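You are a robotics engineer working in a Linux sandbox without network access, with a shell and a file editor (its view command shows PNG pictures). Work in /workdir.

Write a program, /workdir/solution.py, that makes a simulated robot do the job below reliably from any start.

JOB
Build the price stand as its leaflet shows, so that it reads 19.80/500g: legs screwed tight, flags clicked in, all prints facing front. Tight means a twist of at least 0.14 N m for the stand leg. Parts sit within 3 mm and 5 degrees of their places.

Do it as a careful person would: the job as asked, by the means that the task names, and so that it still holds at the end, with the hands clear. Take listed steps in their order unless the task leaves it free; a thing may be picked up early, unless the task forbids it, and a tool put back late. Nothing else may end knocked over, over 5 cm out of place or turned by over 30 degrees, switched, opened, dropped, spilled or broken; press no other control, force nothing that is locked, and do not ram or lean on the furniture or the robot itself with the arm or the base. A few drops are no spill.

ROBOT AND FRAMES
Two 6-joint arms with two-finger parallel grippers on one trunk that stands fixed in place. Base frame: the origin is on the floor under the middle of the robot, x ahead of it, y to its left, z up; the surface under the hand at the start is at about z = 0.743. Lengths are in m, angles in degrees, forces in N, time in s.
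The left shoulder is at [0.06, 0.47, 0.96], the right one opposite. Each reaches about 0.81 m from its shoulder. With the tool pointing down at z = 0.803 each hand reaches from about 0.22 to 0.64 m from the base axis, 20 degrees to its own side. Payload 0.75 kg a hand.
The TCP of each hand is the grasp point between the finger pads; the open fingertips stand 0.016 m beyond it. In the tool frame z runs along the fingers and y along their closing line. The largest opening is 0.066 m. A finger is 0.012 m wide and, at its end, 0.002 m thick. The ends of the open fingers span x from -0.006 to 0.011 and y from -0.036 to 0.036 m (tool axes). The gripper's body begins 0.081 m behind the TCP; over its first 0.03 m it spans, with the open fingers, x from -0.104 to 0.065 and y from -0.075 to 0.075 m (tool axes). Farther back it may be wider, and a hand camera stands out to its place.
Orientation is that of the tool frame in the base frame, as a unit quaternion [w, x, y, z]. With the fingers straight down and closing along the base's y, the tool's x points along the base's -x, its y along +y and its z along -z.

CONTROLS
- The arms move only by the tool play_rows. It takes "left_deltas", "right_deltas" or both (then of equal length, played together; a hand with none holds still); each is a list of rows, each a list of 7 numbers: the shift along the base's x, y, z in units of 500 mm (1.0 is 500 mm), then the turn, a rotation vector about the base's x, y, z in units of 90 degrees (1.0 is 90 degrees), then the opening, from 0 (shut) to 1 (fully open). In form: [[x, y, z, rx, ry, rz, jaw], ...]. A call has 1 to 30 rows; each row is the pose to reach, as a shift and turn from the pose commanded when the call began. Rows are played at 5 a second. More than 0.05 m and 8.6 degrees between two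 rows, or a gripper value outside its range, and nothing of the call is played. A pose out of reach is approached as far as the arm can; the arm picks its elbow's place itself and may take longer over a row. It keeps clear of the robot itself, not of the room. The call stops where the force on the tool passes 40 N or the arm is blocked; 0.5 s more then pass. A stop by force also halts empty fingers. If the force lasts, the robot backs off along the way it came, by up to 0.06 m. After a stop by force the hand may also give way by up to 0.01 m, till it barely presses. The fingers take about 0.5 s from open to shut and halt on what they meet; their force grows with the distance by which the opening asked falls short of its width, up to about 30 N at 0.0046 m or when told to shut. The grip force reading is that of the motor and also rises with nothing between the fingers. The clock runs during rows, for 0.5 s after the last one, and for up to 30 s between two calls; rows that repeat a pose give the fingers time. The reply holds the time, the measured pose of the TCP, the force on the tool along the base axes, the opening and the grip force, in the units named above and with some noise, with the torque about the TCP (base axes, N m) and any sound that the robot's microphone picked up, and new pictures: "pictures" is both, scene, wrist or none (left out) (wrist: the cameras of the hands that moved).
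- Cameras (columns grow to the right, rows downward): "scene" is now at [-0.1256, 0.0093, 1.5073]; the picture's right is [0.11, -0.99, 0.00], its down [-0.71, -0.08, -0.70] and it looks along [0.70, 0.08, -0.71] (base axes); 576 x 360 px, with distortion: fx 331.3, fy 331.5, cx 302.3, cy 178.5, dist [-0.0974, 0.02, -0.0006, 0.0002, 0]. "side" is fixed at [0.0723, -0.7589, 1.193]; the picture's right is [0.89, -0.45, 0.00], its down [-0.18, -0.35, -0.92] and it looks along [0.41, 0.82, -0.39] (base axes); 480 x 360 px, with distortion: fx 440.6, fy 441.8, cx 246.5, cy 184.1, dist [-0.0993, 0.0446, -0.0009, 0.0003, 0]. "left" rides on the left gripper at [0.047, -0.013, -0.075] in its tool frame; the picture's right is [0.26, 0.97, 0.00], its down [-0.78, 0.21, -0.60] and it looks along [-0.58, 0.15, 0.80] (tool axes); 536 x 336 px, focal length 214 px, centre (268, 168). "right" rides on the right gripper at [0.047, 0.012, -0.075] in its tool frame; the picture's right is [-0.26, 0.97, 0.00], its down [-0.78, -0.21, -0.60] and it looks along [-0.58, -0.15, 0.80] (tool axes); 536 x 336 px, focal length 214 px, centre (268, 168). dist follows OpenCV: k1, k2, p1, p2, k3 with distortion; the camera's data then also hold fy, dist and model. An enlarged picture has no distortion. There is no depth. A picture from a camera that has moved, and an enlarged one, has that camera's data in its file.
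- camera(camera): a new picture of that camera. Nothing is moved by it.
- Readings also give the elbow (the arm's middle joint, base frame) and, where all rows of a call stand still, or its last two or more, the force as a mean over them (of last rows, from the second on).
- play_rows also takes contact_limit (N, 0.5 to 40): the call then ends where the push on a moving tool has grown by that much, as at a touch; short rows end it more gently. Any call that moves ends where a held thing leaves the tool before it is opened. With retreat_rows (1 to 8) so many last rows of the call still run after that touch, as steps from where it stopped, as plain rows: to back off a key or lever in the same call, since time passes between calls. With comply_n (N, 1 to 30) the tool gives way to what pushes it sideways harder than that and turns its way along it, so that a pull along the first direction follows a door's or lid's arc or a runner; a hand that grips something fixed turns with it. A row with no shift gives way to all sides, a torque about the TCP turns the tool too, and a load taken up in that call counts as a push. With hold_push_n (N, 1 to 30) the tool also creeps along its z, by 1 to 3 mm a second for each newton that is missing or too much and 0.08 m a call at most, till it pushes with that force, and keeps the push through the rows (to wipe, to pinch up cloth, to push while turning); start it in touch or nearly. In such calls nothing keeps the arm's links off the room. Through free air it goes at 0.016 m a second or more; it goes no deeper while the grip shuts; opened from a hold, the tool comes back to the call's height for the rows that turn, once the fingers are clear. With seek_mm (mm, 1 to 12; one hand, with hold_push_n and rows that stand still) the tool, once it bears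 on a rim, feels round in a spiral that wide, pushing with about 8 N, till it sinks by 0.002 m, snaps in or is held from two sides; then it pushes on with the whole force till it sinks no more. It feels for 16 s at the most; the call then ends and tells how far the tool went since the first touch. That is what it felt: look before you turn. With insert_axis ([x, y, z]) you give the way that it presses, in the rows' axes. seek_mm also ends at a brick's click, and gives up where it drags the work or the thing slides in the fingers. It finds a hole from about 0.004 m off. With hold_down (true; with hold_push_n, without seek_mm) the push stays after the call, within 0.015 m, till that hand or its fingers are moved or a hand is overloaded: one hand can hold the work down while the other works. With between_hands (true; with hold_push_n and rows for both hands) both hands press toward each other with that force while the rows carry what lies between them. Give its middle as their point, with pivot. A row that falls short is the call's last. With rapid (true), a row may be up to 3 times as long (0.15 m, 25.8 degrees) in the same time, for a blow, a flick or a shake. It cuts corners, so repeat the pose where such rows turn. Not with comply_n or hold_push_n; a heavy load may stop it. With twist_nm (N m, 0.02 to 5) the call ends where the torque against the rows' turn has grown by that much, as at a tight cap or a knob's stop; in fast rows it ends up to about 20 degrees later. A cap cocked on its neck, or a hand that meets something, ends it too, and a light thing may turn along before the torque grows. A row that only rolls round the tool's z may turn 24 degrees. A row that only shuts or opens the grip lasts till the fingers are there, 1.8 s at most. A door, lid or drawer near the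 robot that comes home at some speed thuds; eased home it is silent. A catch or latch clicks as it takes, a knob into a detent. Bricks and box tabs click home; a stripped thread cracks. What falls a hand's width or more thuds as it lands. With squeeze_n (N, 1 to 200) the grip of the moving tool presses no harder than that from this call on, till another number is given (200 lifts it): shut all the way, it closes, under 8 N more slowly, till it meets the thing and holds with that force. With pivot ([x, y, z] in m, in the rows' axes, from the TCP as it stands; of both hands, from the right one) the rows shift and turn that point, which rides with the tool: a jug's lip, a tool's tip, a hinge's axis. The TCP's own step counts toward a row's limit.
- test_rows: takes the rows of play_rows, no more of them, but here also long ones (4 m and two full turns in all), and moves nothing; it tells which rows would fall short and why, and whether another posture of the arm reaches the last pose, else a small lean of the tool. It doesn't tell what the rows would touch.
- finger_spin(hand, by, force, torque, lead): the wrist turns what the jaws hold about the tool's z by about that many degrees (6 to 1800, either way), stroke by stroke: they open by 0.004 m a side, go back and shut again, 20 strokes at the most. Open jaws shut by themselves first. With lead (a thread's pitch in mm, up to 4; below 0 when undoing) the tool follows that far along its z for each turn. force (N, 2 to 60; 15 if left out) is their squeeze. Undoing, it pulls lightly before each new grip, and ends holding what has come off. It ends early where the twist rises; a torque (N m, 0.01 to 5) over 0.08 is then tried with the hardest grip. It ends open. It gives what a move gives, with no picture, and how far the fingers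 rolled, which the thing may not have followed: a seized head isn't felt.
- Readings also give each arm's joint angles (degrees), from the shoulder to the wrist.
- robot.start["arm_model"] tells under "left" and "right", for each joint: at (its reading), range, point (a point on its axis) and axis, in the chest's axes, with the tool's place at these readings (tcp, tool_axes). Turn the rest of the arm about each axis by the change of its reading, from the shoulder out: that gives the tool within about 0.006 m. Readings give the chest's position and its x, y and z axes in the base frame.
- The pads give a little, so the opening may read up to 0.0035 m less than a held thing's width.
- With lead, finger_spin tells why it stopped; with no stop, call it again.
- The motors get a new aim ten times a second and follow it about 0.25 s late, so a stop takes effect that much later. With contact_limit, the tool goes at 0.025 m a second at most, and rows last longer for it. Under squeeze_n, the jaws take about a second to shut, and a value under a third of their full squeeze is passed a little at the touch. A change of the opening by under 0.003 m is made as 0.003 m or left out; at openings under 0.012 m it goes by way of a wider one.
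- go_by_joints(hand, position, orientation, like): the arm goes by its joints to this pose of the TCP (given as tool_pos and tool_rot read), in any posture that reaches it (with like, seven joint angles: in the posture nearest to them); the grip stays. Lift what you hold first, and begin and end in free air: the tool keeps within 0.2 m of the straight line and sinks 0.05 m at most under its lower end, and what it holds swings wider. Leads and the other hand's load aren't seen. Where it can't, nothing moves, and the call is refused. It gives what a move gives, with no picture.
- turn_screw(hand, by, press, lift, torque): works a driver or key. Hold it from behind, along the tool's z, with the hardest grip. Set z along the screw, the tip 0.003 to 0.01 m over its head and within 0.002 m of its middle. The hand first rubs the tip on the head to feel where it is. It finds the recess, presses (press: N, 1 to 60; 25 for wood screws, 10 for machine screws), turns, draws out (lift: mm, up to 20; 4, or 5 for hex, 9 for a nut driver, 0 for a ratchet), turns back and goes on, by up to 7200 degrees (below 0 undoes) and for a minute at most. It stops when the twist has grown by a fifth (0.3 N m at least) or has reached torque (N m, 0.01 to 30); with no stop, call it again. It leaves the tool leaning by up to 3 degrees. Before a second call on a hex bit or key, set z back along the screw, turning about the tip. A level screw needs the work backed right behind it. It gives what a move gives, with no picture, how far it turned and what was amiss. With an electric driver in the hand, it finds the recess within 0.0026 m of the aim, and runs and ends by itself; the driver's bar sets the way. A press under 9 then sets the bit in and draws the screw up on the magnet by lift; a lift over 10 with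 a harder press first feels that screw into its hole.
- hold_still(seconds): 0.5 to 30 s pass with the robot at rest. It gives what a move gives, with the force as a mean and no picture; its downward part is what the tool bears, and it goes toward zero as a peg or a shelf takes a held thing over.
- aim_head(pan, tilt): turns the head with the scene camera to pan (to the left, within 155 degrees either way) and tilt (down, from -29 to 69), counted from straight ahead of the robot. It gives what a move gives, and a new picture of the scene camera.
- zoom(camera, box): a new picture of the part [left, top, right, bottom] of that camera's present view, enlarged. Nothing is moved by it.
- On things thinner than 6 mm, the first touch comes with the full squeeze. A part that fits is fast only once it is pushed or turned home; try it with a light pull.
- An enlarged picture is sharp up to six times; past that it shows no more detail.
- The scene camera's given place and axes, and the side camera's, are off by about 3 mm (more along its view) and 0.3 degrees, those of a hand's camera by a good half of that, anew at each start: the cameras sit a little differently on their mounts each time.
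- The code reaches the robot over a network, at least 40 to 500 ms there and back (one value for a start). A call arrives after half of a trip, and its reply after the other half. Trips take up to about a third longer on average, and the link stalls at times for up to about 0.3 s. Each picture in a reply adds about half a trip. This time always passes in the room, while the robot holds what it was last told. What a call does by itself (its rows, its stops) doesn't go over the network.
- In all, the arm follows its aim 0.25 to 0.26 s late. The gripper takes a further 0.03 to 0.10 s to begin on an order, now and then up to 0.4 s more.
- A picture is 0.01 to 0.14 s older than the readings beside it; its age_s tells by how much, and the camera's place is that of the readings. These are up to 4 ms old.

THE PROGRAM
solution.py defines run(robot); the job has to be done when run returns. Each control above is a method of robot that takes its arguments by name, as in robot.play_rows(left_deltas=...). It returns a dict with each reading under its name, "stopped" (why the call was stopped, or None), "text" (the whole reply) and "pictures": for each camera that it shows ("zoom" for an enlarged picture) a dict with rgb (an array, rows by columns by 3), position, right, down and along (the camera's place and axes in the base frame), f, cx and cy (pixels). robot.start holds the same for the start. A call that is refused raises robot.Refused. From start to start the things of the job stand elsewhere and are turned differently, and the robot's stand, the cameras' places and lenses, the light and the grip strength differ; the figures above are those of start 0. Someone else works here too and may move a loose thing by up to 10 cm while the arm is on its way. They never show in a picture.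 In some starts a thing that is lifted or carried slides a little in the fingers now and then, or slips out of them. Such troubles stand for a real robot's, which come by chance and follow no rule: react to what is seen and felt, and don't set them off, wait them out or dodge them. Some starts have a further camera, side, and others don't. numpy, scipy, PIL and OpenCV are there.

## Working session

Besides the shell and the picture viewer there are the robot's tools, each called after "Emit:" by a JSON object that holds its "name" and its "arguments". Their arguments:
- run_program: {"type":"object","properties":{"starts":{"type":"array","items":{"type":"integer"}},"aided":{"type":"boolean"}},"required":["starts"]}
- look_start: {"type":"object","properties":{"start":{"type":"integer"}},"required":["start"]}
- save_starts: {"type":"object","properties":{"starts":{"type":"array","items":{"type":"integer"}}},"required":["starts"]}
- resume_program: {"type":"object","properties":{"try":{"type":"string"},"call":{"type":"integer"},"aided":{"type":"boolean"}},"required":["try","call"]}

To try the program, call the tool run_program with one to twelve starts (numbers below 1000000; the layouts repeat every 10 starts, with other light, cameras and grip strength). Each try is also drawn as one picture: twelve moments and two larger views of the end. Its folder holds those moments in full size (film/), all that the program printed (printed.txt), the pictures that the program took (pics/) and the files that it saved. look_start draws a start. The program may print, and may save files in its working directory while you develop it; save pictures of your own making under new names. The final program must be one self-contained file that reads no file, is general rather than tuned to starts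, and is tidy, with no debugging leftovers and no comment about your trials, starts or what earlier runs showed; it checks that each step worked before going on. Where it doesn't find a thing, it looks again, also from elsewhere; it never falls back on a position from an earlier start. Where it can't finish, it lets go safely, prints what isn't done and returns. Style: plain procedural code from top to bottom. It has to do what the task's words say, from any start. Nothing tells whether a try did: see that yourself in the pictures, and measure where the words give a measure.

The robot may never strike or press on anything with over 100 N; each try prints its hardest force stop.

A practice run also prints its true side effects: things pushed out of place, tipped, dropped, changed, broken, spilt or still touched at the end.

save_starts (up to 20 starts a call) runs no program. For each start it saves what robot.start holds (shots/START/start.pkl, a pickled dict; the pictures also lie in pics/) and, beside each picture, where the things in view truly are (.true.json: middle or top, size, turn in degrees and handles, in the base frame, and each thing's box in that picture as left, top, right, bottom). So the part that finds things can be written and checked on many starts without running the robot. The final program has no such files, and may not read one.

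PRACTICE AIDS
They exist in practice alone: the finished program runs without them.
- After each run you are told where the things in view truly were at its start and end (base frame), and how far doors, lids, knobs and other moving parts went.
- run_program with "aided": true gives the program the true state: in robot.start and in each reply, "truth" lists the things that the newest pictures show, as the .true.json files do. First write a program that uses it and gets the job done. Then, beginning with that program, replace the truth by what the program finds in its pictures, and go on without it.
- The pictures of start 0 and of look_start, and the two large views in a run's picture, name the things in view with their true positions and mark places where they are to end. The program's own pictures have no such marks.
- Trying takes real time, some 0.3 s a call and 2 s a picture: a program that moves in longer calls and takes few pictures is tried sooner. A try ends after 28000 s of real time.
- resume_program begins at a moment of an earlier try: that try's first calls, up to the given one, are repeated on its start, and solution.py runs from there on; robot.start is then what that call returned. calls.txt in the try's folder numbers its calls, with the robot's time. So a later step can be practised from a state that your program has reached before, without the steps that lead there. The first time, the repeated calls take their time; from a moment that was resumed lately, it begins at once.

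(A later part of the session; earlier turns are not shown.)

```bash
cd /workdir && cat src/p2.py
```

```text
# ---------------------------------------------------------------------------- what is known
# One Kalman filter holds all uncertain poses as a tree: the robot's base, the errors of its
# joints and cameras, and each part, which hangs on the board, on another part or on a hand.

NODE_LIMIT = 36
FLEX = np.array([0, 0, -0.08, -0.3, -0.3, -0.3]) * DEG
READING_NOISE = np.array([0.5, 0.5, 0.5, 0.12 * DEG, 0.12 * DEG, 0.12 * DEG])
LOOSE = np.array([1, 1, 1, DEG, DEG, DEG])
SLIDING = LOOSE * (1, 1, 0, 0, 0, 1)
LYING = LOOSE * (99, 99, 0.3, 0.5, 0.5, 99)
# How far each kind of part can shift and rock about its lower end where it sits in a holder.
PLAY = {"leg": LOOSE * (0.2, 0.2, 2, 1.2, 1.2, 1), "rail": LOOSE * (0.4, 0.4, 0.15, 0.04, 0.04, 0.25),
        "card": LOOSE * (0.3, 0.4, 0.2, 0.1, 2.5, 0.1),
        **dict.fromkeys(("star", "round"), LOOSE * (0.2, 0.2, 1.2, 1, 1, 6)),
        **dict.fromkeys(("tile16", "tile30", "tile44"), LOOSE * (0.3, 0.3, 0.2, 0.3, 0.3, 0.6))}
state = {}
nodes = {}
parts = {}
arms = {}


def add_node(name, parent, T):
    drop_node(name)
    first = min(set(range(0, 6 * NODE_LIMIT, 6)) - {n["at"].start for n in nodes.values()})
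    nodes[name] = dict(parent=parent, T=T, at=slice(first, first + 6))


def drop_node(name):
    if name in nodes:
        at = nodes.pop(name)["at"]
        state["cov"][at] = state["cov"][:, at] = 0


def frame(name):
    """The pose of a node, and how it moves with the errors in the filter."""
    if name == "board":
        return np.eye(4), np.zeros((6, 6 * NODE_LIMIT))
    node = nodes[name]
    T, A = frame(node["parent"])
    if "arm" in node:
        frames = links(node["arm"], arms[node["arm"]]["bent"] + node["T"])
        A[:, node["at"]] = adjoint(T) @ jacobian(node["arm"], frames)
        return T @ frames[6], A
    T = T @ node["T"]
    A[:, node["at"]] = adjoint(T)
    return T, A


def where(name):
    return frame(name)[0]


def shape_of(name):
    return SHAPES[parts[name]["kind"]]


def middle(name):
    return apply(where(name), shape_of(name)["centre"])


def corners(name):
    return apply(where(name), shape_of(name)["corners"])


def heel(kind, T):
    """The axes of a part at its lower end, about which it rocks when it stands."""
    return T @ up(SHAPES[kind]["corners"][0, 2])


def spread_at(centre, spread, axes):
    """The covariance at a centre of a spread along and about the given axes."""
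    M = adjoint(pose(-centre) @ axes) * spread
    return M @ M.T


def loosen(name, spread, axes=None):
    """Adds doubt about a node, along and about the given axes, or else those of the board."""
    axes = pose(middle(name)) if axes is None else axes
    M, at = adjoint(inv(where(name)) @ axes), nodes[name]["at"]
    state["cov"][at, at] += (M * np.square(spread)) @ M.T


def put_part(name, kind, T, spread, parent="board", axes=None):
    add_node(name, parent, inv(where(parent)) @ T)
    parts.setdefault(name, {}).update(kind=kind, lost=False, seated=False)
    loosen(name, spread, axes)


def drop_part(name):
    for child in [n for n in nodes if parent_of(n) == name]:
        hang(child, "board")
    drop_node(name)
    parts.pop(name, None)


def known(name):
    """Tells whether a part has been found, and neither it nor what it sits on is lost."""
    if name == "board" or name in HANDS:
        return True
    return name in parts and not parts[name]["lost"] and known(parent_of(name))


def parent_of(name):
    return nodes[name]["parent"] if name in nodes else None


def held(name):
    return parent_of(name) in HANDS


def hang(name, parent):
    """Lets a part move with another node from now on."""
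    (T, A), (P, B), at = frame(name), frame(parent), nodes[name]["at"]
    M = np.eye(6 * NODE_LIMIT)
    M[at] = adjoint(inv(T)) @ (A - B)
    state["cov"] = M @ state["cov"] @ M.T
    nodes[name].update(parent=parent, T=inv(P) @ T)


def relative(name, other, centre):
    (T, A), (C, B) = frame(name), frame(other)
    return T, C, adjoint(pose(-centre)) @ (A - B)


def doubt(name, other, centre):
    A = relative(name, other, centre)[2]
    return A @ state["cov"] @ A.T


def absorb(name, other, centre, seen, info, pull=np.zeros(6)):
    """Takes in a measurement of one node's pose in the frame of another."""
    moved = np.zeros(6 * NODE_LIMIT)
    for _ in range(2):
        T, C, A = relative(name, other, centre)
        spread = state["cov"] @ A.T
        gain = spread @ np.linalg.inv(np.eye(6) + info @ A @ spread)
        step = gain @ (pull + info @ (between(T, C @ seen, centre) + A @ moved)) - moved
        moved += step
        for node in nodes.values():
            d = step[node["at"]]
            node["T"] = node["T"] + d if "arm" in node else node["T"] @ twist(d)
    cov = state["cov"] - gain @ info @ spread.T
    state["cov"] = (cov + cov.T) / 2


def pin_down(name, parent, place, seated):
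    """Takes in that a part has been left at a place: in a holder, or else loose on something."""
    kind = parts[name]["kind"]
    hang(name, parent)
    if seated:
        T = where(parent) @ place
        put_part(name, kind, T, PLAY[kind], parent, heel(kind, T))
        parts[name]["seated"] = True
    else:
        loosen(name, LOOSE * (1, 1, 3, 3, 3, 2))
        absorb(name, parent, middle(name), place, np.diag(LYING ** -2.0))


def note_joints(hand, q):
    """Takes new joint readings; what was learnt about their noise fades as the hand moves."""
    arm, frames = arms[hand], links(hand, q)
    if "q" in arm:
        moved = np.abs(q - arm["q"]).max() / DEG
        keep = np.exp(-moved / 5) * (1 - 0.2 * min(moved / 0.2, 1))
        node, cov = nodes[hand], state["cov"]
        node["T"] = twist(keep * between(np.eye(4), node["T"], np.zeros(3)))
        cov[node["at"]] *= keep
        cov[:, node["at"]] *= keep
        cov[node["at"], node["at"]] += np.diag((1 - keep ** 2) * READING_NOISE ** 2)
        at = nodes[hand + " joints"]["at"]
        cov[at, at] += np.eye(6) * moved * (0.002 * DEG) ** 2
    arm.update(q=q, bent=q + FLEX * weight_torques(hand, frames))


def read_pose(reply, hand):
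    R = Rotation.from_quat(np.roll(reply[hand + "_tool_rot"], -1)).as_matrix()
    return pose(1000 * np.array(reply[hand + "_tool_pos"]), R)


def note(reply):
    """Takes in the readings of a reply; tool pose and joint angles together are the finest."""
    state["reply"] = reply
    state["snaps"] += reply.get("text", "").count("snap")
    for hand in HANDS:
        q = np.radians(np.delete(reply[hand + "_joint angles"], 2))
        frames, T = links(hand, q), read_pose(reply, hand)
        weights = 0.0006 / np.repeat([0.12, 0.0007], 3)
        J = weights[:, None] * adjoint(pose(-T[:3, 3])) @ jacobian(hand, frames)
        miss = weights * between(frames[6], T, T[:3, 3])
        note_joints(hand, q + np.linalg.solve(J.T @ J + np.eye(6), J.T @ miss))
        arms[hand]["opening"] = 1000 * reply[hand + "_gripper_width"]
    return reply


def camera_pose(picture):
    R = Rotation.from_matrix(np.c_[picture["right"], picture["down"], picture["along"]])
    return pose(1000 * np.array(picture["position"]), R.as_matrix())


def begin(robot):
    """Sets the filter up from the first readings, with the board's place still open."""
    for table in (state, nodes, parts, arms):
        table.clear()
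    state.update(robot=robot, cov=np.zeros((6 * NODE_LIMIT,) * 2), lens={}, snaps=0, knocks=0)
    parts["board"] = dict(kind="board", lost=False, seated=False)
    add_node("base", "board", np.eye(4))
    for hand in HANDS:
        arms[hand] = dict(jaw=FULL_OPENING, held=None, command=None, aim=None, trim=np.zeros(6))
    note(robot.start)
    for hand in HANDS:
        picture, camera = robot.start["pictures"][hand], hand + " camera"
        state["lens"][camera] = picture
        add_node(hand + " joints", "base", np.zeros(6))
        nodes[hand + " joints"]["arm"] = hand
        at = nodes[hand + " joints"]["at"]
        state["cov"][at, at] = np.diag(np.radians([0.8, 0.5, 0.5, 2, 2, 2.5]) ** 2)
        add_node(hand, hand + " joints", np.eye(4))
        loosen(hand, READING_NOISE, where(hand))
        add_node(camera, hand, inv(read_pose(robot.start, hand)) @ camera_pose(picture))
        loosen(camera, LOOSE * np.repeat([2.5, 0.25], 3), where(camera))


def note_fixed_camera(name, picture):
    state["lens"][name] = picture
    add_node(name, "base", camera_pose(picture))
    loosen(name, LOOSE * np.array([3.5, 3.5, 6, 0.35, 0.35, 0.35]), where(name))


# ---------------------------------------------------------------------------- solids

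def placed_boxes(T, boxes):
    """Boxes as their inverse poses and half sizes."""
    low, high = boxes[:, ::2], boxes[:, 1::2]
    return list(zip(inv(T @ pose((low + high) / 2)), (high - low) / 2))


def solids(without=()):
    return [box for name in parts if name not in without
            for box in placed_boxes(where(name), shape_of(name)["boxes"])]


def screens(name=None):
    """The solids that may hide a part from a camera."""
    return solids([other for other in parts if other == name or not known(other)])


def true_links(hand, q):
    base = where("base")
    return [base @ T for T in links(hand, q + joint_error(hand))]


def joint_error(hand):
    return nodes[hand + " joints"]["T"] + arms[hand]["bent"] - arms[hand]["q"]


def robot_balls(hands=HANDS):
    both = [arm_balls(true_links(h, arms[h]["q"]), hand_balls(h, arms[h]["opening"]))
            for h in hands]
    return np.vstack([middles for middles, _ in both]), np.hstack([radii for _, radii in both])


def hidden(points, eye, boxes, balls=None, grow=0.0):
    """Tells for each point whether a box or a ball lies between it and the eye."""
    rays = eye - points
    length = np.linalg.norm(rays, axis=1)
    rays /= length[:, None]
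    out = np.zeros(len(points), bool)

    def passes(middles, radii):
        along = rays @ middles.T - (rays * points).sum(1)[:, None]
        reach = np.clip(along, 0, length[:, None])
        square = (middles ** 2).sum(1) - 2 * points @ middles.T + (points ** 2).sum(1)[:, None]
        return square - reach * (2 * along - reach) < radii ** 2

    if boxes:
        poses, halves = np.array([T for T, _ in boxes]), np.array([h for _, h in boxes]) + grow
        i, j = np.nonzero(passes(inv(poses)[:, :3, 3], np.linalg.norm(halves, axis=1)))
        start = np.einsum("nij,nj->ni", poses[j, :3, :3], points[i]) + poses[j, :3, 3]
        way = np.einsum("nij,nj->ni", poses[j, :3, :3], rays[i]) + 1e-12
        mid, span = -start / way, halves[j] / np.abs(way)
        enter, leave = (mid - span).max(1), (mid + span).min(1)
        out[i[np.maximum(enter, 0.3) < np.minimum(leave, length[i])]] = True
    if balls is not None:
        middles, radii = balls
        away = np.linalg.norm(middles - eye, axis=1) > radii + 15
        out |= passes(middles[away], 1.1 * radii[away] + 1.2).any(1)
    return out


# ---------------------------------------------------------------------------- pictures

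def project(view, points):
    """Pixel places and depths of points in a view without distortion."""
    c = apply(inv(view["T"]), points)
    depth = np.maximum(c[..., 2:], 1)
    return view["f"] * c[..., :2] / depth + (view["cx"] - 0.5, view["cy"] - 0.5), depth[..., 0]


def pixels_per_mm(view, point):
    return view["f"] / np.linalg.norm(view["T"][:3, 3] - point, axis=-1)


def in_frame(view, pixels, border=4):
    size = np.array(view["rgb"].shape[1::-1])
    return ((pixels > border) & (pixels < size - 1 - border)).all(-1)


def lens_pixels(camera, points):
    """Where points lie in the camera's own whole picture."""
    lens = state["lens"][camera]
    c = apply(inv(where(camera)), points)
    xy = np.clip(c[:, :2] / np.maximum(c[:, 2:], 1), -1.5, 1.5)
    k1, k2 = lens.get("dist", (0, 0))[:2]
    r2 = (xy ** 2).sum(1, keepdims=True)
    return lens["f"] * xy * (1 + k1 * r2 + k2 * r2 ** 2) + (lens["cx"], lens["cy"])


def snap(camera, box):
    reply = state["robot"].zoom(camera=camera.split()[0], box=[int(b) for b in box])
    return make_view(camera, reply["pictures"]["zoom"])


def make_view(camera, picture):
    view = {key: picture[key] for key in ("rgb", "f", "cx", "cy")}
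    tones = cv2.GaussianBlur(np.sqrt(view["rgb"].astype(np.float32) + 4), (0, 0), 0.7)
    view.update(camera=camera, T=where(camera), tones=tones, balls=robot_balls(), fields={})
    return view


def box_round(camera, points, most=6.0, border=6):
    """The part of a camera's picture that holds the points, enlarged at most so many times."""
    size = np.array(state["lens"][camera]["rgb"].shape[1::-1])
    pixels = np.clip(lens_pixels(camera, points), 0, size)
    low, high = pixels.min(0) - border, pixels.max(0) + border
    half = size / 2 * np.clip(((high - low) / size).max(), 1 / most, 1)
    centre = np.clip((low + high) / 2, half, size - half)
    return np.round(np.r_[centre - half, centre + half])


def sample(image, pixels, border=cv2.BORDER_REPLICATE):
    flat = pixels.reshape(-1, 2).astype(np.float32)
    rows = np.pad(flat, ((0, 256 - len(flat) % 256), (0, 0))).reshape(-1, 256, 2)
    values = cv2.remap(image, rows, None, cv2.INTER_LINEAR, borderMode=border)
    return values.reshape((-1,) + image.shape[2:])[:len(flat)].reshape(pixels.shape[:-1] + image.shape[2:])


def edge_field(view, blur):
    """How strongly and in which direction each pixel lies on an edge, spread by a blur."""
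    fields = view["fields"]
    if not fields:
        smooth = cv2.GaussianBlur(view["tones"], (0, 0), 0.6)
        gx, gy = (cv2.Sobel(smooth, cv2.CV_32F, *d) / 8 for d in ((1, 0), (0, 1)))
        xx, yy, xy = (gx * gx).sum(2), (gy * gy).sum(2), (gx * gy).sum(2)
        power, bearing = xx + yy, np.arctan2(2 * xy, xx - yy) / 2
        pixels = np.indices(power.shape, np.float32)[::-1].transpose(1, 2, 0)
        across = np.dstack([np.cos(bearing), np.sin(bearing)])
        crest = power >= np.maximum(sample(power, pixels + across), sample(power, pixels - across))
        fields[0] = np.dstack([xx - yy, 2 * xy]) * (crest / (power + 0.15 ** 2))[..., None]
    if blur not in fields:
        field = 2.5 * blur * cv2.GaussianBlur(fields[0], (0, 0), blur)
        fields[blur] = field / np.maximum(np.hypot(field[..., :1], field[..., 1:]), 1)
    return fields[blur]


def edge_agreement(view, pixels, tangents, blur):
    field = sample(edge_field(view, blur), pixels, cv2.BORDER_CONSTANT)
    tx, ty = tangents[..., 0], tangents[..., 1]
    return field[..., 0] * (ty * ty - tx * tx) - field[..., 1] * 2 * tx * ty


def seen_edges(view, shape, T, boxes, most=320, balls=True):
    """The edge samples of a shape at pose T that the view shows, in the board's frame."""
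    eye = apply(inv(T), view["T"][:3, 3])
    edges = np.vstack([shape["edges"], limbs(shape["lathes"], eye)])
    toward = unit(eye - edges[:, :3])
    facing = np.einsum("nij,nj->ni", edges[:, 6:].reshape(-1, 2, 3), toward)
    flat = (edges[:, 6:9] * edges[:, 9:]).sum(1) > 0.99
    edges = edges[(facing.max(1) > 0.08 + 0.2 * flat) & (np.abs((toward * edges[:, 3:6]).sum(1)) < 0.95)]
    edges = np.c_[apply(T, edges[:, :3]),
                  (edges[:, 3:].reshape(-1, 3) @ T[:3, :3].T).reshape(-1, 9)]
    pixels, depth = project(view, edges[:, :3])
    keep = in_frame(view, pixels) & (depth > 15)
    edges, pixels = edges[keep], pixels[keep]
    if len(edges) > 1:
        run = np.cumsum(np.minimum(np.linalg.norm(np.diff(pixels, axis=0), axis=1), 6))
        edges = edges[np.unique(run // max(2.5, run[-1] / most / 1.5), return_index=True)[1]]
    eye = view["T"][:3, 3]
    edges = edges[~hidden(edges[:, :3], eye, placed_boxes(T, shape["cores"]))]
    return edges[~hidden(edges[:, :3], eye, boxes, view["balls"] if balls else None, 0.2)]


def edge_lines(view, edges, centre):
    """Pixels and outward normals of edge samples, and how the pixels move with a twist."""
    points, R = edges[:, :3], view["T"][:3, :3]
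    pixels, depth = project(view, points)
    slope = (pixels + 0.5 - (view["cx"], view["cy"])) / view["f"]
    G = (R.T[:2] - slope[:, :, None] * R[:, 2]) * (view["f"] / depth)[:, None, None]
    tangents = unit(np.einsum("nij,nj->ni", G, edges[:, 3:6]))
    normals = tangents[:, ::-1] * (1, -1)
    outward = np.einsum("ni,nij,nj->n", normals, G, edges[:, 6:9] + edges[:, 9:])
    normals *= np.where(outward < 0, -1, 1)[:, None]
    return pixels, normals, np.concatenate([G, np.cross((points - centre)[:, None], G)], 2)


def nearest_edges(view, pixels, normals, spread):
    """How far along each normal the likeliest edge lies, and its strength."""
    steps = np.arange(-int(2 * spread) - 3, int(2 * spread) + 4)
    across = pixels[:, None] + steps[:, None] * normals[:, None]
    along = (normals[:, ::-1] * (1, -1))[:, None]
    tones = sum(sample(view["tones"], across + k * along) for k in (-1.5, 0, 1.5)) / 3
    slope = np.linalg.norm(tones[:, 2:] - tones[:, :-2], axis=2) / 2
    a, b, c = slope[:, :-2], slope[:, 1:-1], slope[:, 2:]
    steps = steps[2:-2]
    score = ((b >= a) & (b > c) & (b > 0.06)) * np.sqrt(np.minimum(b, 1))
    score = score * np.exp(-0.5 * (steps / spread) ** 2)
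    best = (np.arange(len(pixels)), score.argmax(1))
    a, b, c = a[best], b[best], c[best]
    shift = steps[best[1]] + 0.5 * (a - c) / np.minimum(a - 2 * b + c, -1e-6)
    return np.where(score[best] > 0, shift, 9), np.where(score[best] > 0, b, 0)


def search(score, mean, cov, rounds=6, count=500):
    """Narrows a cloud of guesses down to the best; score also gets the cloud's covariance."""
    weights = np.linspace(1, 0.1, 20) ** 2
    for k in range(rounds):
        values, axes = np.linalg.eigh(cov)
        noise = rng.standard_normal((count * (3 if k == 0 else 1), len(mean)))
        guesses = mean + (noise * np.sqrt(np.maximum(values, 0))) @ axes.T
        best = guesses[np.argsort(-score(guesses, cov))[:20]]
        mean, cov = weights @ best / weights.sum(), np.cov(best.T) + 0.1 * cov
    return mean


def power_of_two(blur):
    return float(np.clip(2 ** round(np.log2(blur + 0.01)), 1, 8))


def pixel_spread(J, cov):
    return np.sqrt(np.median(np.einsum("nij,jk,nik->n", J, cov, J)))


def fit_edges(views, shape, T, centre, prior, boxes, balls=True, finest=0.08):
    """Moves a shape from pose T onto its edges in the views, within a prior about the centre."""
    def edges_at(d):
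        found = [(v, seen_edges(v, shape, twist(d, centre) @ T, boxes, balls=balls)) for v in views]
        return [(v, edges) for v, edges in found if len(edges) >= 8]

    def lines_at(d):
        M = twist(d, centre) @ inv(twist(listed, centre))
        return [(v, *edge_lines(v, np.c_[apply(M, e[:, :3]), e[:, 3:]], centre + d[:3]))
                for v, e in shown]

    def score(guesses, cov):
        total = 0
        for view, pixels, normals, J in lines:
            k = slice(None, None, 1 + len(pixels) * len(lines) // 260)
            blur = power_of_two(pixel_spread(J, cov) / 6)
            moved = pixels[k] + (J[k] @ (guesses - d).T).transpose(2, 0, 1)
            total = total + edge_agreement(view, moved, normals[k, ::-1] * (1, -1), blur).mean(1)
        return total / len(lines) - 0.002 * (guesses @ stiffness * guesses).sum(1)

    d = listed = np.zeros(6)
    stiffness = np.linalg.inv(prior + np.diag((1e-3 * LOOSE) ** 2))
    shown = edges_at(d)
    if sum(len(edges) for _, edges in shown) < 20:
        return None
    lines = lines_at(d)
    spread = max(pixel_spread(J, prior) for *_, J in lines)
    for share in (1, 0.3):
        if spread * share > 2.5:
            d = listed = search(score, d, prior * share ** 2)
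            shown = edges_at(d)
            if not shown:
                return None
            lines = lines_at(d)
    for reach in (3, 2, 1.5, 1.2, 1.2)[0 if spread > 1.5 else 2:]:
        rows, shifts, strengths = [], [], []
        for view, pixels, normals, J in lines_at(d):
            shift, strength = nearest_edges(view, pixels, normals, reach)
            rows.append(np.c_[np.einsum("ni,nij->nj", normals, J), np.ones(len(J))])
            shifts.append(shift)
            strengths.append(strength)
        J, shift, strength = np.vstack(rows), np.hstack(shifts), np.hstack(strengths)
        trust = np.minimum(strength / 0.4, 1) * min(2.0, 120 * len(rows) / len(J))
        step = np.zeros(7)
        for _ in range(3):
            weights = trust / (1 + ((shift - J @ step) / (0.6 * reach)) ** 2)
            H, g = (J.T * weights) @ J, (J.T * weights) @ shift
            H[6, 6] += 1 / 0.35 ** 2
            info, pull = H[:6, :6] - np.outer(H[6, :6], H[6, :6]) / H[6, 6], g[:6] - H[6, :6] * g[6] / H[6, 6]
            step[:6] = np.linalg.solve(info + stiffness, pull - stiffness @ d)
            step[6] = (g[6] - H[6, :6] @ step[:6]) / H[6, 6]
        d = d + step[:6]
    close = (np.abs(shift - J @ step) < 1.2) & (strength > 0)
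    K = J[:, :3]
    few = np.eye(3) * (K ** 2).sum() * (0.01 + 3 / len(K))
    weakest = np.linalg.eigvals(np.linalg.solve(K.T @ K + few, K[close].T @ K[close] + few)).real.min()
    fine = max(finest, 0.2 / pixels_per_mm(views[0], centre))
    floor = np.diag(np.repeat([fine, 1.25 * fine / min(shape["radius"], 150)], 3) ** 2)
    soften = np.linalg.inv(np.eye(6) + info @ floor)
    return dict(T=twist(d, centre) @ T, info=soften @ info, pull=soften @ (pull - info @ step[:6]),
                support=float(min(close.mean(), weakest + 0.1)), count=len(close), surprise=d @ stiffness @ d)


def ways_to_shift(name, camera):
    """How a part may have moved unseen: as the node that gave way, its spread and its axes.
    A hand's camera sees too little of the board and the stand to tell that they have moved."""
    kind, centre, from_afar = parts[name]["kind"], pose(middle(name)), camera == "scene"
    if held(name):
        grip = where(parent_of(name)) @ pose(FINGERTIP - 4 * EZ)
        return [(name, LOOSE * spread, grip) for spread in ((2, 0.3, 2, 1.5, 3, 1.5), (5, 0.3, 5, 2, 12, 2))]
    if name == "board":
        return [("base", SLIDING * (2, 2, 0, 0, 0, 0.7), centre)] * from_afar
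    if name == "foot":
        return [(name, 3 * SLIDING, centre)] * from_afar
    if parts[name]["seated"]:
        own = [(name, 1.5 * PLAY[kind] + LOOSE * (0, 0, 4, 0, 0, 0), heel(kind, where(name)))]
        return [("foot", 3 * SLIDING, centre)] * from_afar + own * from_afar if name == "rail" else own
    tipped = [(name, LOOSE * (2, 2, 2, 5, 5, 5), centre)] * (name != "rail")
    return [(name, LOOSE * (3, 3, 0.3, 0.3, 0.3, 3), centre)] + tipped


def track(view, name):
    """Fits a part to a view, more freely if it seems to have shifted. None if it hardly shows."""
    camera, shape, boxes = view["camera"], printed_shape(name), screens(name)
    view["T"], T, centre = where(camera), where(name), middle(name)
    prior = doubt(name, camera, centre)
    fit = fit_edges([view], shape, T, centre, prior, boxes)
    if fit is None:
        return None
    if fit["support"] < (0.6 if name == "board" else 0.75) or fit["surprise"] > 20:
        for node, spread, axes in ways_to_shift(name, camera):
            again = fit_edges([view], shape, T, centre, prior + spread_at(centre, spread, axes), boxes)
            if again and again["support"] > 0.72 and again["surprise"] < 20 and (
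                    again["support"] > fit["support"] + 0.15 or fit["surprise"] > 20):
                loosen(node, spread, axes)
                fit = again
                break
    if fit["support"] > 0.55 and fit["surprise"] < 30:
        if fit["support"] > 0.7:
            read_tile(view, name, fit["T"])
        absorb(name, camera, centre, inv(view["T"]) @ fit["T"], fit["info"], fit["pull"])
        view["T"] = where(camera)
    return fit


def align_camera(view, names):
    """Sets a camera roughly right by all these parts together, since one alone may mislead."""
    camera = view["camera"]
    edges = np.vstack([seen_edges(view, shape_of(name), where(name), screens(name)) for name in names])
    if len(edges):
        scene, centre = dict(edges=edges, lathes=(), cores=np.zeros((0, 6)), radius=150), edges[:, :3].mean(0)
        fit = fit_edges([view], scene, np.eye(4), centre, doubt("board", camera, centre), [], False, 0.5)
        if fit and fit["support"] > 0.55 and fit["surprise"] < 30:
            absorb("board", camera, centre, inv(view["T"]) @ fit["T"], fit["info"], fit["pull"])


def track_all(view, last=None):
    """Fits the board and the parts that a view shows, from the largest to the one of interest.
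    Loose parts that stand by are landmarks for the hands' cameras only."""
    names, on_hand = [], view["camera"] != "scene"
    for name in sorted(filter(known, parts), key=lambda n: (n == last, -shape_of(n)["radius"])):
        pixels, depth = project(view, corners(name))
        size = view["rgb"].shape[1::-1]
        shows = depth.max() > 20 and (pixels.max(0) > 0).all() and (pixels.min(0) < size).all()
        if name == "board" or shows and (on_hand or name in (last, "foot") or parts[name]["seated"]):
            names.append(name)
    if on_hand:
        align_camera(view, [name for name in names if not held(name)])
    fits = {name: track(view, name) for name in names}
    return {name: fit["support"] for name, fit in fits.items() if fit}


def finger_shape(opening):
    outline = (((7.26, 4.31, 16.82), (15.53, 21.38, -23.51)),
               ((-2.27, 0.61, 15.77), (-19.16, 5.3, -31)),
               ((6.99, 0.51, 16.36), (-2.49, 0.48, 15.89)))
    edges = [line(*((np.array(ends) + (0, opening / 2, 0)) * (1, s, 1)), -EZ, out * (1, s, 1))
             for s in (-1, 1) for ends, out in zip(outline, (EY, -EY, 2 * EZ))]
    return make_shape(edges, [(0, 2, 0, 2, -100, -98)])


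def calibrate_mount(hand):
    """Finds how the hand's camera sits, from the outlines of the open fingers."""
    camera, shape = hand + " camera", finger_shape(arms[hand]["opening"])
    for _ in range(2):
        points = apply(where(hand), shape["edges"][:, :3])
        view = snap(camera, box_round(camera, points))
        T = where(hand)
        fit = fit_edges([view], shape, T, T[:3, 3], doubt(hand, camera, T[:3, 3]), [], False)
        if fit and fit["support"] > 0.6:
            absorb(hand, camera, T[:3, 3], inv(view["T"]) @ fit["T"], fit["info"], fit["pull"])
            return fit
    return None
```

```bash
cd /workdir && cat src/p3.py src/p4.py
```

```text
# ---------------------------------------------------------------------------- room and reach

def gaps(middles, radii, boxes):
    """For each set of balls, its least distance from the boxes, up to 30 mm."""
    points = middles.reshape(-1, 3)
    radius = np.tile(radii, len(middles))
    low, high = (points.T - radius - 30).copy(), (points.T + radius + 30).copy()
    least = np.full(len(points), 30.0)
    outer = low.min(1), high.max(1)
    for T, half in boxes:
        centre, reach = -T[:3, 3] @ T[:3, :3], half @ np.abs(T[:3, :3])
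        a, b = centre - reach, centre + reach
        if (a < outer[1]).all() and (b > outer[0]).all():
            k = np.flatnonzero((low[2] < b[2]) & (low[1] < b[1]) & (high[1] > a[1])
                               & (low[0] < b[0]) & (high[0] > a[0]))
            beyond = np.maximum(np.abs(apply(T, points[k])) - half, 0)
            least[k] = np.minimum(least[k], np.sqrt((beyond ** 2).sum(1)) - radius[k])
    return least.reshape(len(middles), -1).min(1)


def obstacles(without=()):
    return (solids(without) + placed_boxes(np.eye(4), SURROUNDINGS)
            + placed_boxes(where("base"), DECK))


def part_balls(shape):
    """Balls that cover a shape, for carrying it."""
    balls = []
    for box in shape["boxes"]:
        low, high = box[::2], box[1::2]
        r = max((high - low).min() / 2, (high - low).max() / 30)
        grid = [np.linspace(a + r, b - r, int((b - a) / (1.6 * r)) + 1) if b - a > 2.1 * r
                else [(a + b) / 2] for a, b in zip(low, high)]
        balls += [(x, y, z, 1.2 * r) for x in grid[0] for y in grid[1] for z in grid[2]]
    return np.array(balls)


def tool_balls(hand, opening, load=None):
    """The balls of a hand with a margin round its body, and those of what it carries."""
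    balls = hand_balls(hand, opening)
    balls[:, 3] += np.clip((-balls[:, 2] - 20) / 20, 0, 3)
    if load:
        carried = part_balls(shape_of(load))
        carried[:, :3] = apply(nodes[load]["T"], carried[:, :3])
        balls = np.vstack([balls, carried])
    return balls


def clearance(hand, q, balls, boxes, other_arm=True):
    middles, radii = arm_balls(true_links(hand, q), balls)
    least = gaps(middles, radii, boxes)
    if other_arm:
        others, sizes = robot_balls([OTHER[hand]])
        big, near = radii > 5, sizes > 5
        near &= (np.abs(others - middles.mean((0, 1))) < np.ptp(middles, axis=(0, 1)) + 150).all(1)
        for other, size in zip(others[near], sizes[near]):
            apart = np.linalg.norm(middles[:, big] - other, axis=2) - radii[big] - size - 10
            least = np.minimum(least, apart.min(1))
    return least


def joints_at(hand, T):
    """The joint readings at which the hand truly has this pose."""
    return joints_for(hand, inv(where("base")) @ T) - joint_error(hand)


def tool_at(hand, q):
    return true_links(hand, q)[6]


def stretch(hand, a, b, balls, boxes):
    """Postures along a straight way in joint space, with their travel and clearance."""
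    span = np.linalg.norm(balls[:, :2], axis=1).max()
    count = int(np.abs(b - a) @ (600, 600, 450, 220, 260, span) / 7) + 2
    q = np.linspace(a, b, count)
    tips = apply(links(hand, q)[6], [(0, 0, 30), (-100, 0, -110), (0, 70, -85), (0, -70, -85)])
    travel = np.r_[0, np.cumsum(np.linalg.norm(np.diff(tips, axis=0), axis=2).max(1))]
    return q, travel, clearance(hand, q, balls, boxes)


def postures_near(hand, q, count, spread):
    """Random postures that hold the hand higher and nearer to its shoulder."""
    T = tool_at(hand, q)
    inward = unit((apply(where("base"), shoulder(hand)) - T[:3, 3]) * (1, 1, 0))
    shifts = rng.uniform(15, 230 / (1 + 2 * spread), (count, 1)) * (
        EZ + inward * rng.uniform(0, 1, (count, 1)) ** 2
        + rng.normal(0, 0.25 + spread, (count, 3)) * (1, 1, 0.3))
    leans = rng.normal(0, 8 * DEG * spread, (count, 3))
    postures = joints_at(hand, twist(np.c_[shifts, leans], T[:3, 3]) @ T)
    return postures[joint_room(postures) > -3 * DEG]


def route(hand, goal, balls, boxes):
    """A free way to a posture as a list of stretches, or None. Ways branch out from both ends
    till they can be joined; the room that they must keep grows with the distance from the ends."""
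    def free(a, b, first, last):
        q, travel, room = stretch(hand, a, b, balls, boxes)
        need = np.minimum(first + 0.1 * travel, last + 0.1 * (travel[-1] - travel))
        return (q, room, travel[-1]) if (room >= np.minimum(need, margin)).all() else None

    ends = np.array([arms[hand]["q"], goal])
    trees = [[dict(q=q, need=room - 1.5, ways=[], length=0)]
             for q, room in zip(ends, clearance(hand, ends, balls, boxes))]
    for count, spread, margin in ((0, 0, 14), (12, 0, 14), (40, 0, 14), (60, 1, 12), (60, 1, 9),
                                  (60, 0.5, 6)):
        for tree in trees:
            highest = sorted(tree, key=lambda node: -tool_at(hand, node["q"])[2, 3])
            stems = tree[:1] + highest[:3] * bool(spread)
            for stem in stems:
                for q in postures_near(hand, stem["q"], count // len(stems), spread):
                    way = free(stem["q"], q, stem["need"], 30)
                    if way:
                        tree.append(dict(q=q, need=stem["need"] + 0.1 * way[2],
                                         ways=stem["ways"] + [way], length=stem["length"] + way[2]))
        pairs = sorted(((a, b) for a in trees[0] for b in trees[1]),
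                       key=lambda pair: pair[0]["length"] + pair[1]["length"])
        for a, b in pairs[::1 + len(pairs) // 60]:
            across = free(a["q"], b["q"], a["need"], b["need"])
            if across:
                back = [(q[::-1], room[::-1]) for q, room, _ in b["ways"][::-1]]
                return [way[:2] for way in a["ways"] + [across]] + back
    return None


# ---------------------------------------------------------------------------- moving
# The servos are soft and have friction, so each command leads its posture by the expected
# sag and drag, and a move ends with the command where the joints do not creep.

SAG = np.array([0, -0.162, -0.15, -0.7, -0.05, -1.8]) * DEG
DRAG = np.array([0.15, 0.2, 0.25, 0.12, 0.1, 0.1]) * DEG
LOAD_DRAG = np.array([0, 0.085, 0.03, 0, 0, 0]) * DEG
STIFFNESS = np.array([43, 265, 227, 10, 37, 10.4])


def command_for(hand, q, direction=0.0, force=np.zeros(3)):
    """The commanded tool pose that holds a posture, drags it along or pushes with a force."""
    frames = links(hand, q)
    torque = weight_torques(hand, frames)
    push = joint_torques(hand, frames, [(5, frames[6][:3, 3], force @ where("base")[:3, :3])])
    drag = DRAG + LOAD_DRAG * np.abs(torque)
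    return links(hand, q + SAG * torque + direction * drag + push / STIFFNESS)[6]


def stance(hand):
    """The posture that a hand was last sent to, or after a touch the one that it reads."""
    return arms[hand]["q"] if arms[hand]["aim"] is None else arms[hand]["aim"]


def commands_along(hand, postures, force=np.zeros(3)):
    direction, commands = np.zeros(6), []
    for before, q in zip([stance(hand), *postures], postures):
        direction = np.clip(direction + (q - before) / (0.05 * DEG), -1, 1)
        commands.append(command_for(hand, q, direction, force))
    return commands


def take_command(hand):
    """Gives a hand a known command where it stands; after a stop the command is not known."""
    robot, arm = state["robot"], arms[hand]
    arm["command"] = T = command_for(hand, stance(hand))
    orientation = np.roll(Rotation.from_matrix(T[:3, :3]).as_quat(), 1)
    try:
        note(robot.go_by_joints(hand=hand, position=(T[:3, 3] / 1000).tolist(),
                                orientation=orientation.tolist(),
                                like=list(state["reply"][hand + "_joint angles"])))
    except robot.Refused:
        pass


def send(commands, **options):
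    """Plays each hand's commanded poses as rows. Returns why the robot stopped, or None."""
    for hand in commands:
        if arms[hand]["command"] is None:
            take_command(hand)
    hands, queue = list(commands), list(np.stack(list(commands.values()), 1))
    while queue:
        rows, first = [], np.array([arms[hand]["command"] for hand in hands])
        last = first
        while queue and len(rows) < 30 and angle(inv(first) @ last).max() < 150 * DEG:
            d = np.array([between(A, B, A[:3, 3]) for A, B in zip(last, queue[0])])
            part = (np.linalg.norm(d.reshape(-1, 2, 3), axis=2) / (48, 8.3 * DEG)).max()
            last = queue.pop(0) if part <= 1 else twist(d / np.ceil(part), last[:, :3, 3]) @ last
            rows.append([np.r_[between(A, B, A[:3, 3]) / np.repeat([500, 90 * DEG], 3),
                               arms[hand]["jaw"] / FULL_OPENING].tolist()
                         for hand, A, B in zip(hands, first, last)])
        deltas = {hand + "_deltas": list(own) for hand, own in zip(hands, zip(*rows))}
        reply = note(state["robot"].play_rows(**deltas, pictures="none", **options))
        for hand, T in zip(hands, last):
            arms[hand]["command"] = T
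        if reply["stopped"] or "out of reach" in reply["text"]:
            for hand in HANDS:
                arms[hand].update(command=None, aim=None)
            state["knocks"] += "force on the tool" in reply["text"] or "blocked" in reply["text"]
            return reply["stopped"] or "out of reach"
    return None


def follow(hand, postures, free=True):
    """Goes through postures, one a row, and comes to rest. Free means that nothing is touched."""
    commands = commands_along(hand, postures)
    stopped = send({hand: commands + commands[-1:] * 3 + [command_for(hand, postures[-1])]})
    arms[hand]["aim"] = postures[-1] if free and not stopped else None
    return not stopped


def travel(hand, T):
    """Moves a hand to a pose by a free way, slowly where room is scarce."""
    arm, goal = arms[hand], joints_at(hand, T)
    if joint_room(goal) < -3 * DEG:
        return False
    balls = tool_balls(hand, arm["opening"] if arm["held"] else arm["jaw"], arm["held"])
    boxes = obstacles([arm["held"]])
    ways = route(hand, goal, balls, boxes)
    if ways is None and clearance(hand, arm["q"][None], balls, boxes)[0] < 2:
        slide(hand, up(LIFT) @ where(hand))
        ways = route(hand, goal, balls, boxes)
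    if ways is None:
        return False
    postures = []
    for q, room in ways:
        T = links(hand, q)[6]
        shift = np.linalg.norm(np.diff(T[:, :3, 3], axis=0), axis=1)
        pace = np.clip(room[1:] * 1.5 - 3, 8, 42)
        rows = np.r_[0, np.cumsum(np.maximum(shift / pace, angle(inv(T[:-1]) @ T[1:]) / (7 * DEG)))]
        part = np.interp(np.linspace(0, rows[-1], int(rows[-1]) + 2)[1:], rows, np.linspace(0, 1, len(q)))
        postures += list(q[0] + part[:, None] * (q[-1] - q[0]))
    arm["trim"] = np.zeros(6)
    return follow(hand, np.array(postures))


def trimmed(hand, T):
    """The postures to send a hand to, so that it truly comes to these poses."""
    return joints_at(hand, twist(arms[hand]["trim"], T[..., :3, 3]) @ T)


def slide(hand, T, pace=6.0, free=True, hop=0.0):
    """Moves a hand straight to a pose, allowing for how far it has fallen short of late.
    With a hop it rises on the way, so that it arrives from above."""
    arm, here, start = arms[hand], where(hand), tool_at(hand, stance(hand))
    if arm["aim"] is not None:
        miss = np.clip(between(here, start, here[:3, 3]), -6 * LOOSE, 6 * LOOSE)
        arm["trim"] = 0.4 * arm["trim"] + 0.6 * miss
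    d = between(start, twist(arm["trim"], T[:3, 3]) @ T, start[:3, 3])
    length = max(np.linalg.norm(d[:3]), np.linalg.norm(d[3:]) / (0.8 * DEG)) + 4 * hop
    share = np.linspace(0, 1, int(length / pace) + 2)[1:]
    way = up(hop * np.sin(np.pi * share)) @ twist(np.outer(share, d), start[:3, 3]) @ start
    postures = joints_at(hand, way)
    return joint_room(postures).min() > -5 * DEG and follow(hand, postures, free)


def miss_of(hand, T):
    return np.linalg.norm(where(hand)[:3, 3] - T[:3, 3])


def set_jaw(hand, opening):
    arms[hand]["jaw"] = float(np.clip(opening, 0, FULL_OPENING))
    send({hand: [command_for(hand, stance(hand))] * 3})


def park(hand):
    """Takes a hand to its own side, out of the other's way and of the head's view."""
    spot = where("base") @ pose((270, 430 * SIDE[hand], 1090)) @ turn(EY, 180 * DEG)
    return miss_of(hand, spot) < 20 or travel(hand, spot)


def make_room(hand):
    if not arms[OTHER[hand]]["held"]:
        park(OTHER[hand])


# ---------------------------------------------------------------------------- choosing grasps

LIFT, BACK_OFF, FINGER_GAP, HELD_LEEWAY = 35.0, 45.0, 4.5, 2.5
SKEWS = {"leg": (), "rail": (10, 18), "card": (3, 5, 7, 10)}
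EASY_SKEW = {"rail": 10, "card": 4}
HOLDER_DEPTH = {"card": 17.0, "star": PIN_LENGTH, "round": PIN_LENGTH}


def grasp_table(kind):
    """All grasps of a kind of part, as tool poses in its frame with their width and cost."""
    if kind.startswith("tile"):
        width = float(kind[4:])
        grips = [(EX, 10, (0, 0, 18), 2, 0), (EX, 10, (0, 0, 0), 4, 2),
                 (EY, width, (0, 0, 17), 3, 0.3), (EY, width, (0, 0, 17), 0, 0.8),
                 (EY, width, (0, 0, 0), 3, 0.6), (EY, width, (0, 0, 0), 0, 1.1),
                 (EY, width, (0, 0, -17), 3, 3), (EY, width, (0, 0, -17), 0, 3.5),
                 (EZ, 56, (0, 0, 0), 3, 1.5), (EZ, 56, (0, 0, 0), 0, 2)]
    elif kind == "leg":
        grips = [(EY, 18, (0, 0, 35), 5, 0)]
    elif kind == "rail":
        grips = [(EX, 38, (0, y, 24), 3, abs(y) / 6) for y in (0, -15, 15, -30, 30)]
    elif kind == "card":
        spots = [(0, 111)] + [(s * y, z) for s in (-1, 1)
                              for y, z in ((25, 111), (50, 111), (80, 111), (80, 80))]
        grips = [(EX, 5, (0, y, z), 2, abs(y) / 30) for y, z in spots]
    else:
        grips = [(EX, 5, (0, 0, 118), 5, 0)]
    poses, widths, costs = [], [], []
    for axis, width, point, depth, cost in grips:
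        for z in rot(np.outer(np.arange(0, 360, 10) * DEG, axis)) @ np.roll(axis, 1):
            for y in (axis, -axis):
                R = np.c_[np.cross(y, z), y, z]
                poses.append(pose(point + depth * z - R @ FINGERTIP, R))
                widths.append(width)
                costs.append(cost)
    poses = np.array(poses)
    own = placed_boxes(np.eye(4), SHAPES[kind]["boxes"])
    keep = gaps(apply(poses, PALM_BALLS[:, :3]), PALM_BALLS[:, 3], own) > 4
    return dict(kind=kind, T=poses[keep], width=np.array(widths)[keep], cost=np.array(costs)[keep],
                leeway=np.zeros(keep.sum()))


GRASPS = {kind: grasp_table(kind) for kind in SHAPES if kind not in ("board", "foot")}


def alike(kind, T):
    """The poses that make no difference to a part's job: a leg may be turned about its axis."""
    if kind != "leg":
        return T[None]
    level = np.arctan2(-T[2, 0], T[2, 1]) + np.pi / 2 if abs(T[2, 2]) < 0.7 else 0
    return T @ turn(EZ, level + np.arange(0, 360, 15 if abs(T[2, 2]) > 0.7 else 180) * DEG)


def stance_costs(hand, T, widths, leeway, boxes):
    """What it costs to come to these tool poses open and to rise from them; inf if it cannot.
    The leeway, in mm and degrees, is how far a pose may eat into the margins."""
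    cost = np.full(len(T), np.inf)
    k = np.flatnonzero(T[:, 2, 2] < 0.2 + DEG * leeway)
    if len(k) == 0:
        return cost
    q = joints_at(hand, np.stack([T[k], T[k] @ up(-BACK_OFF / 3), T[k] @ up(-BACK_OFF),
                                  up(LIFT) @ T[k]]))
    room = joint_room(q).min(0)
    fine = (room > -DEG * leeway[k]) & (np.nan_to_num(np.ptp(q, axis=0).max(1), nan=9) < 40 * DEG)
    k, q, room = k[fine], q[:, fine], room[fine]
    for width in np.unique(widths[k]):
        balls = tool_balls(hand, min(width + 2 * FINGER_GAP, FULL_OPENING))
        i = np.flatnonzero(widths[k] == width)
        gap = np.full(len(i), 30.0)
        for stage in q:
            if len(i):
                gap = np.minimum(gap, clearance(hand, stage[i], balls, boxes, False))
                fine = gap > 0.3 - leeway[k[i]]
                i, gap = i[fine], gap[fine]
        tilt = np.arccos(np.clip(-T[k[i], 2, 2], -1, 1))
        cost[k[i]] = (3 * np.maximum(1 - gap / 7, 0) ** 2 + (tilt / (70 * DEG)) ** 2
                      + 1.5 * np.maximum(1 - room[i] / (20 * DEG), 0) ** 2)
    return cost


def grasp_costs(table, T, boxes, wanted=None, skews=()):
    """Cost and tool pose of each hand's grasps of a part at pose T. A skewed grasp meets the
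    part at an angle, and the part swings square as it is lifted."""
    kind, skews = table["kind"], np.r_[0, skews, np.negative(skews)]
    strain = (skews / EASY_SKEW.get(kind, 7)) ** 2
    leans = twist(np.outer(skews * DEG, np.r_[0, 0, 0, EX]), FINGERTIP - 4 * EZ)
    cost = np.full((2, len(table["T"])), np.inf)
    tools, squares = np.zeros((2,) + cost.shape + (4, 4))
    for h, hand in enumerate(HANDS):
        k = np.arange(cost.shape[1]) if wanted is None else np.flatnonzero(wanted[h])
        if len(k):
            square = alike(kind, T)[None] @ table["T"][k, None]
            options = (square[:, :, None] @ leans).reshape(len(k), -1, 4, 4)
            widths, leeway = (np.repeat(table[key][k], options.shape[1]) for key in ("width", "leeway"))
            costs = stance_costs(hand, options.reshape(-1, 4, 4), widths, leeway, boxes)
            costs = (costs.reshape(len(k), -1, len(skews)) + strain).reshape(len(k), -1)
            best, each = costs.argmin(1), np.arange(len(k))
            cost[h, k] = costs[each, best] + table["cost"][k] / 2
            tools[h, k], squares[h, k] = options[each, best], square[each, best // len(skews)]
    return cost, tools, squares


def resting_poses(kind):
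    """The ways a part can be set down on the origin."""
    if kind.startswith("tile"):
        ways = [(up(28), 30), (up(5) @ turn(EY, 90 * DEG), 45), (up(5) @ turn(EY, -90 * DEG), 45)]
    elif kind == "leg":
        ways = [(np.eye(4), 360), (pose((-30, 0, 13.9)) @ turn(EY, 96.6 * DEG), 45)]
    elif kind == "rail":
        ways = [(np.eye(4), 15)]
    else:
        ways = []
    return [turn(EZ, a * DEG) @ T for T, step in ways for a in range(0, 360, step)]


def set_down_places(name, boxes):
    """Poses in a holder or on the free part of the board, where a part can wait."""
    kind = parts[name]["kind"]
    if kind in HOLDER_DEPTH:
        others = solids(["board", name])
        return [T for parent, T in seats(kind) if parent == "board" and (
            T[0, 0] > 0.99 or kind != "card") and overlap(kind, T, others) < 0]
    raised = [(T, half) for T, half in boxes if inv(T)[2, 3] + half @ np.abs(T[:3, 2]) > 1]
    grid = np.array([(x, y, 6.0) for x in range(-135, 121, 15) for y in range(-170, 171, 10)])
    free = np.minimum(gaps(grid[:, None], np.array([25.0]), raised) + 25, 48)
    spots, (count, spacing) = [], (200, 14) if kind == "rail" else (12, 65)
    for k in np.argsort(-free + 0.03 * grid[:, 0]):
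        if free[k] > 24 and all(np.linalg.norm(grid[k] - spot) > spacing for spot in spots):
            spots.append(grid[k])
    poses = np.array([pose(spot * (1, 1, 0)) @ T for spot in spots[:count] for T in resting_poses(kind)])
    if len(poses) == 0:
        return []
    balls = part_balls(SHAPES[kind])
    middles = apply(poses, balls[:, :3])
    return list(poses[(gaps(middles, balls[:, 3], raised) > 6)
                      & (middles[:, :, 0].min(1) > -153)])


def first_grasps(name, boxes):
    """The grasps that a part can be taken by now, or the one that it is held by."""
    table = GRASPS[parts[name]["kind"]]
    if held(name):
        hand, grip = parent_of(name), inv(nodes[name]["T"])
        table = dict(table, T=np.vstack([[grip], table["T"]]), cost=np.r_[3, table["cost"]],
                     width=np.r_[parts[name]["width"], table["width"]],
                     leeway=np.r_[HELD_LEEWAY, table["leeway"]])
        costs = np.full((2, len(table["T"])), np.inf)
        costs[HANDS.index(hand), 0] = 0
        return table, costs, *np.tile(where(hand), (2,) + costs.shape + (1, 1))
    free = np.outer([not arms[hand]["held"] for hand in HANDS], np.ones(len(table["T"])))
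    sunk = overlap(table["kind"], where(name), solids([name])) > 4
    skews = SKEWS.get(table["kind"], (3, 6) if sunk else (5, 10))
    return table, *grasp_costs(table, where(name), boxes, free, skews)


def plan(name, goal, without=(), keep_free=None):
    """The first step of the cheapest way to bring a part to its goal, with at most three
    set-downs; None if there is no way. With boxes to keep free, the step is a set-down."""
    boxes = obstacles([name, *without])
    table, taking, tools, squares = first_grasps(name, boxes)
    for hand, tool in parts[name]["failed grasps"]:
        h = HANDS.index(hand)
        taking[h] += 4 * (angle(inv(tool) @ tools[h]) < 25 * DEG) * (not held(name))
    if not np.isfinite(taking.min()):
        return None

    def penalty(T):
        return 6 * sum(np.abs(apply(T, EX * 20) - apply(old, EX * 20)).max() < 12
                       for old in parts[name]["failed places"]) * held(name)

    boxes += keep_free or []
    giving = 2 * grasp_costs(table, goal, boxes)[0]
    total = taking + giving + (np.inf if keep_free else penalty(goal))
    target = [goal] * taking.size
    if total.min() > 9 + 6 * held(name):
        places = set_down_places(name, boxes)
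        wanted = np.isfinite(taking) | np.isfinite(giving)
        costs = [grasp_costs(table, T, boxes, wanted)[0] for T in places]
        onward = np.array([5 + (cost + giving).min() for cost in costs])
        if places and min(total.min(), (np.min(costs + taking, (1, 2)) + onward).min()) > 20:
            costs = [grasp_costs(table, T, boxes)[0] for T in places]
            for _ in range(2):
                via = np.min(costs + onward[:, None, None], 0)
                onward = np.minimum(onward, 5 + np.min(costs + via, (1, 2)))
        for T, cost, rest in zip(places, costs, onward):
            own = taking + cost + penalty(T) + (min(rest, 40) if keep_free or held(name) else rest)
            target = [T if better else old for better, old in zip((own < total).ravel(), target)]
            total = np.minimum(own, total)
    if not np.isfinite(total.min()):
        return None
    h, k = np.unravel_index(total.argmin(), total.shape)
    return dict(hand=HANDS[h], tool=tools[h, k], square=squares[h, k], width=table["width"][k],
                cost=total.min(), target=target[total.argmin()], final=target[total.argmin()] is goal)
```

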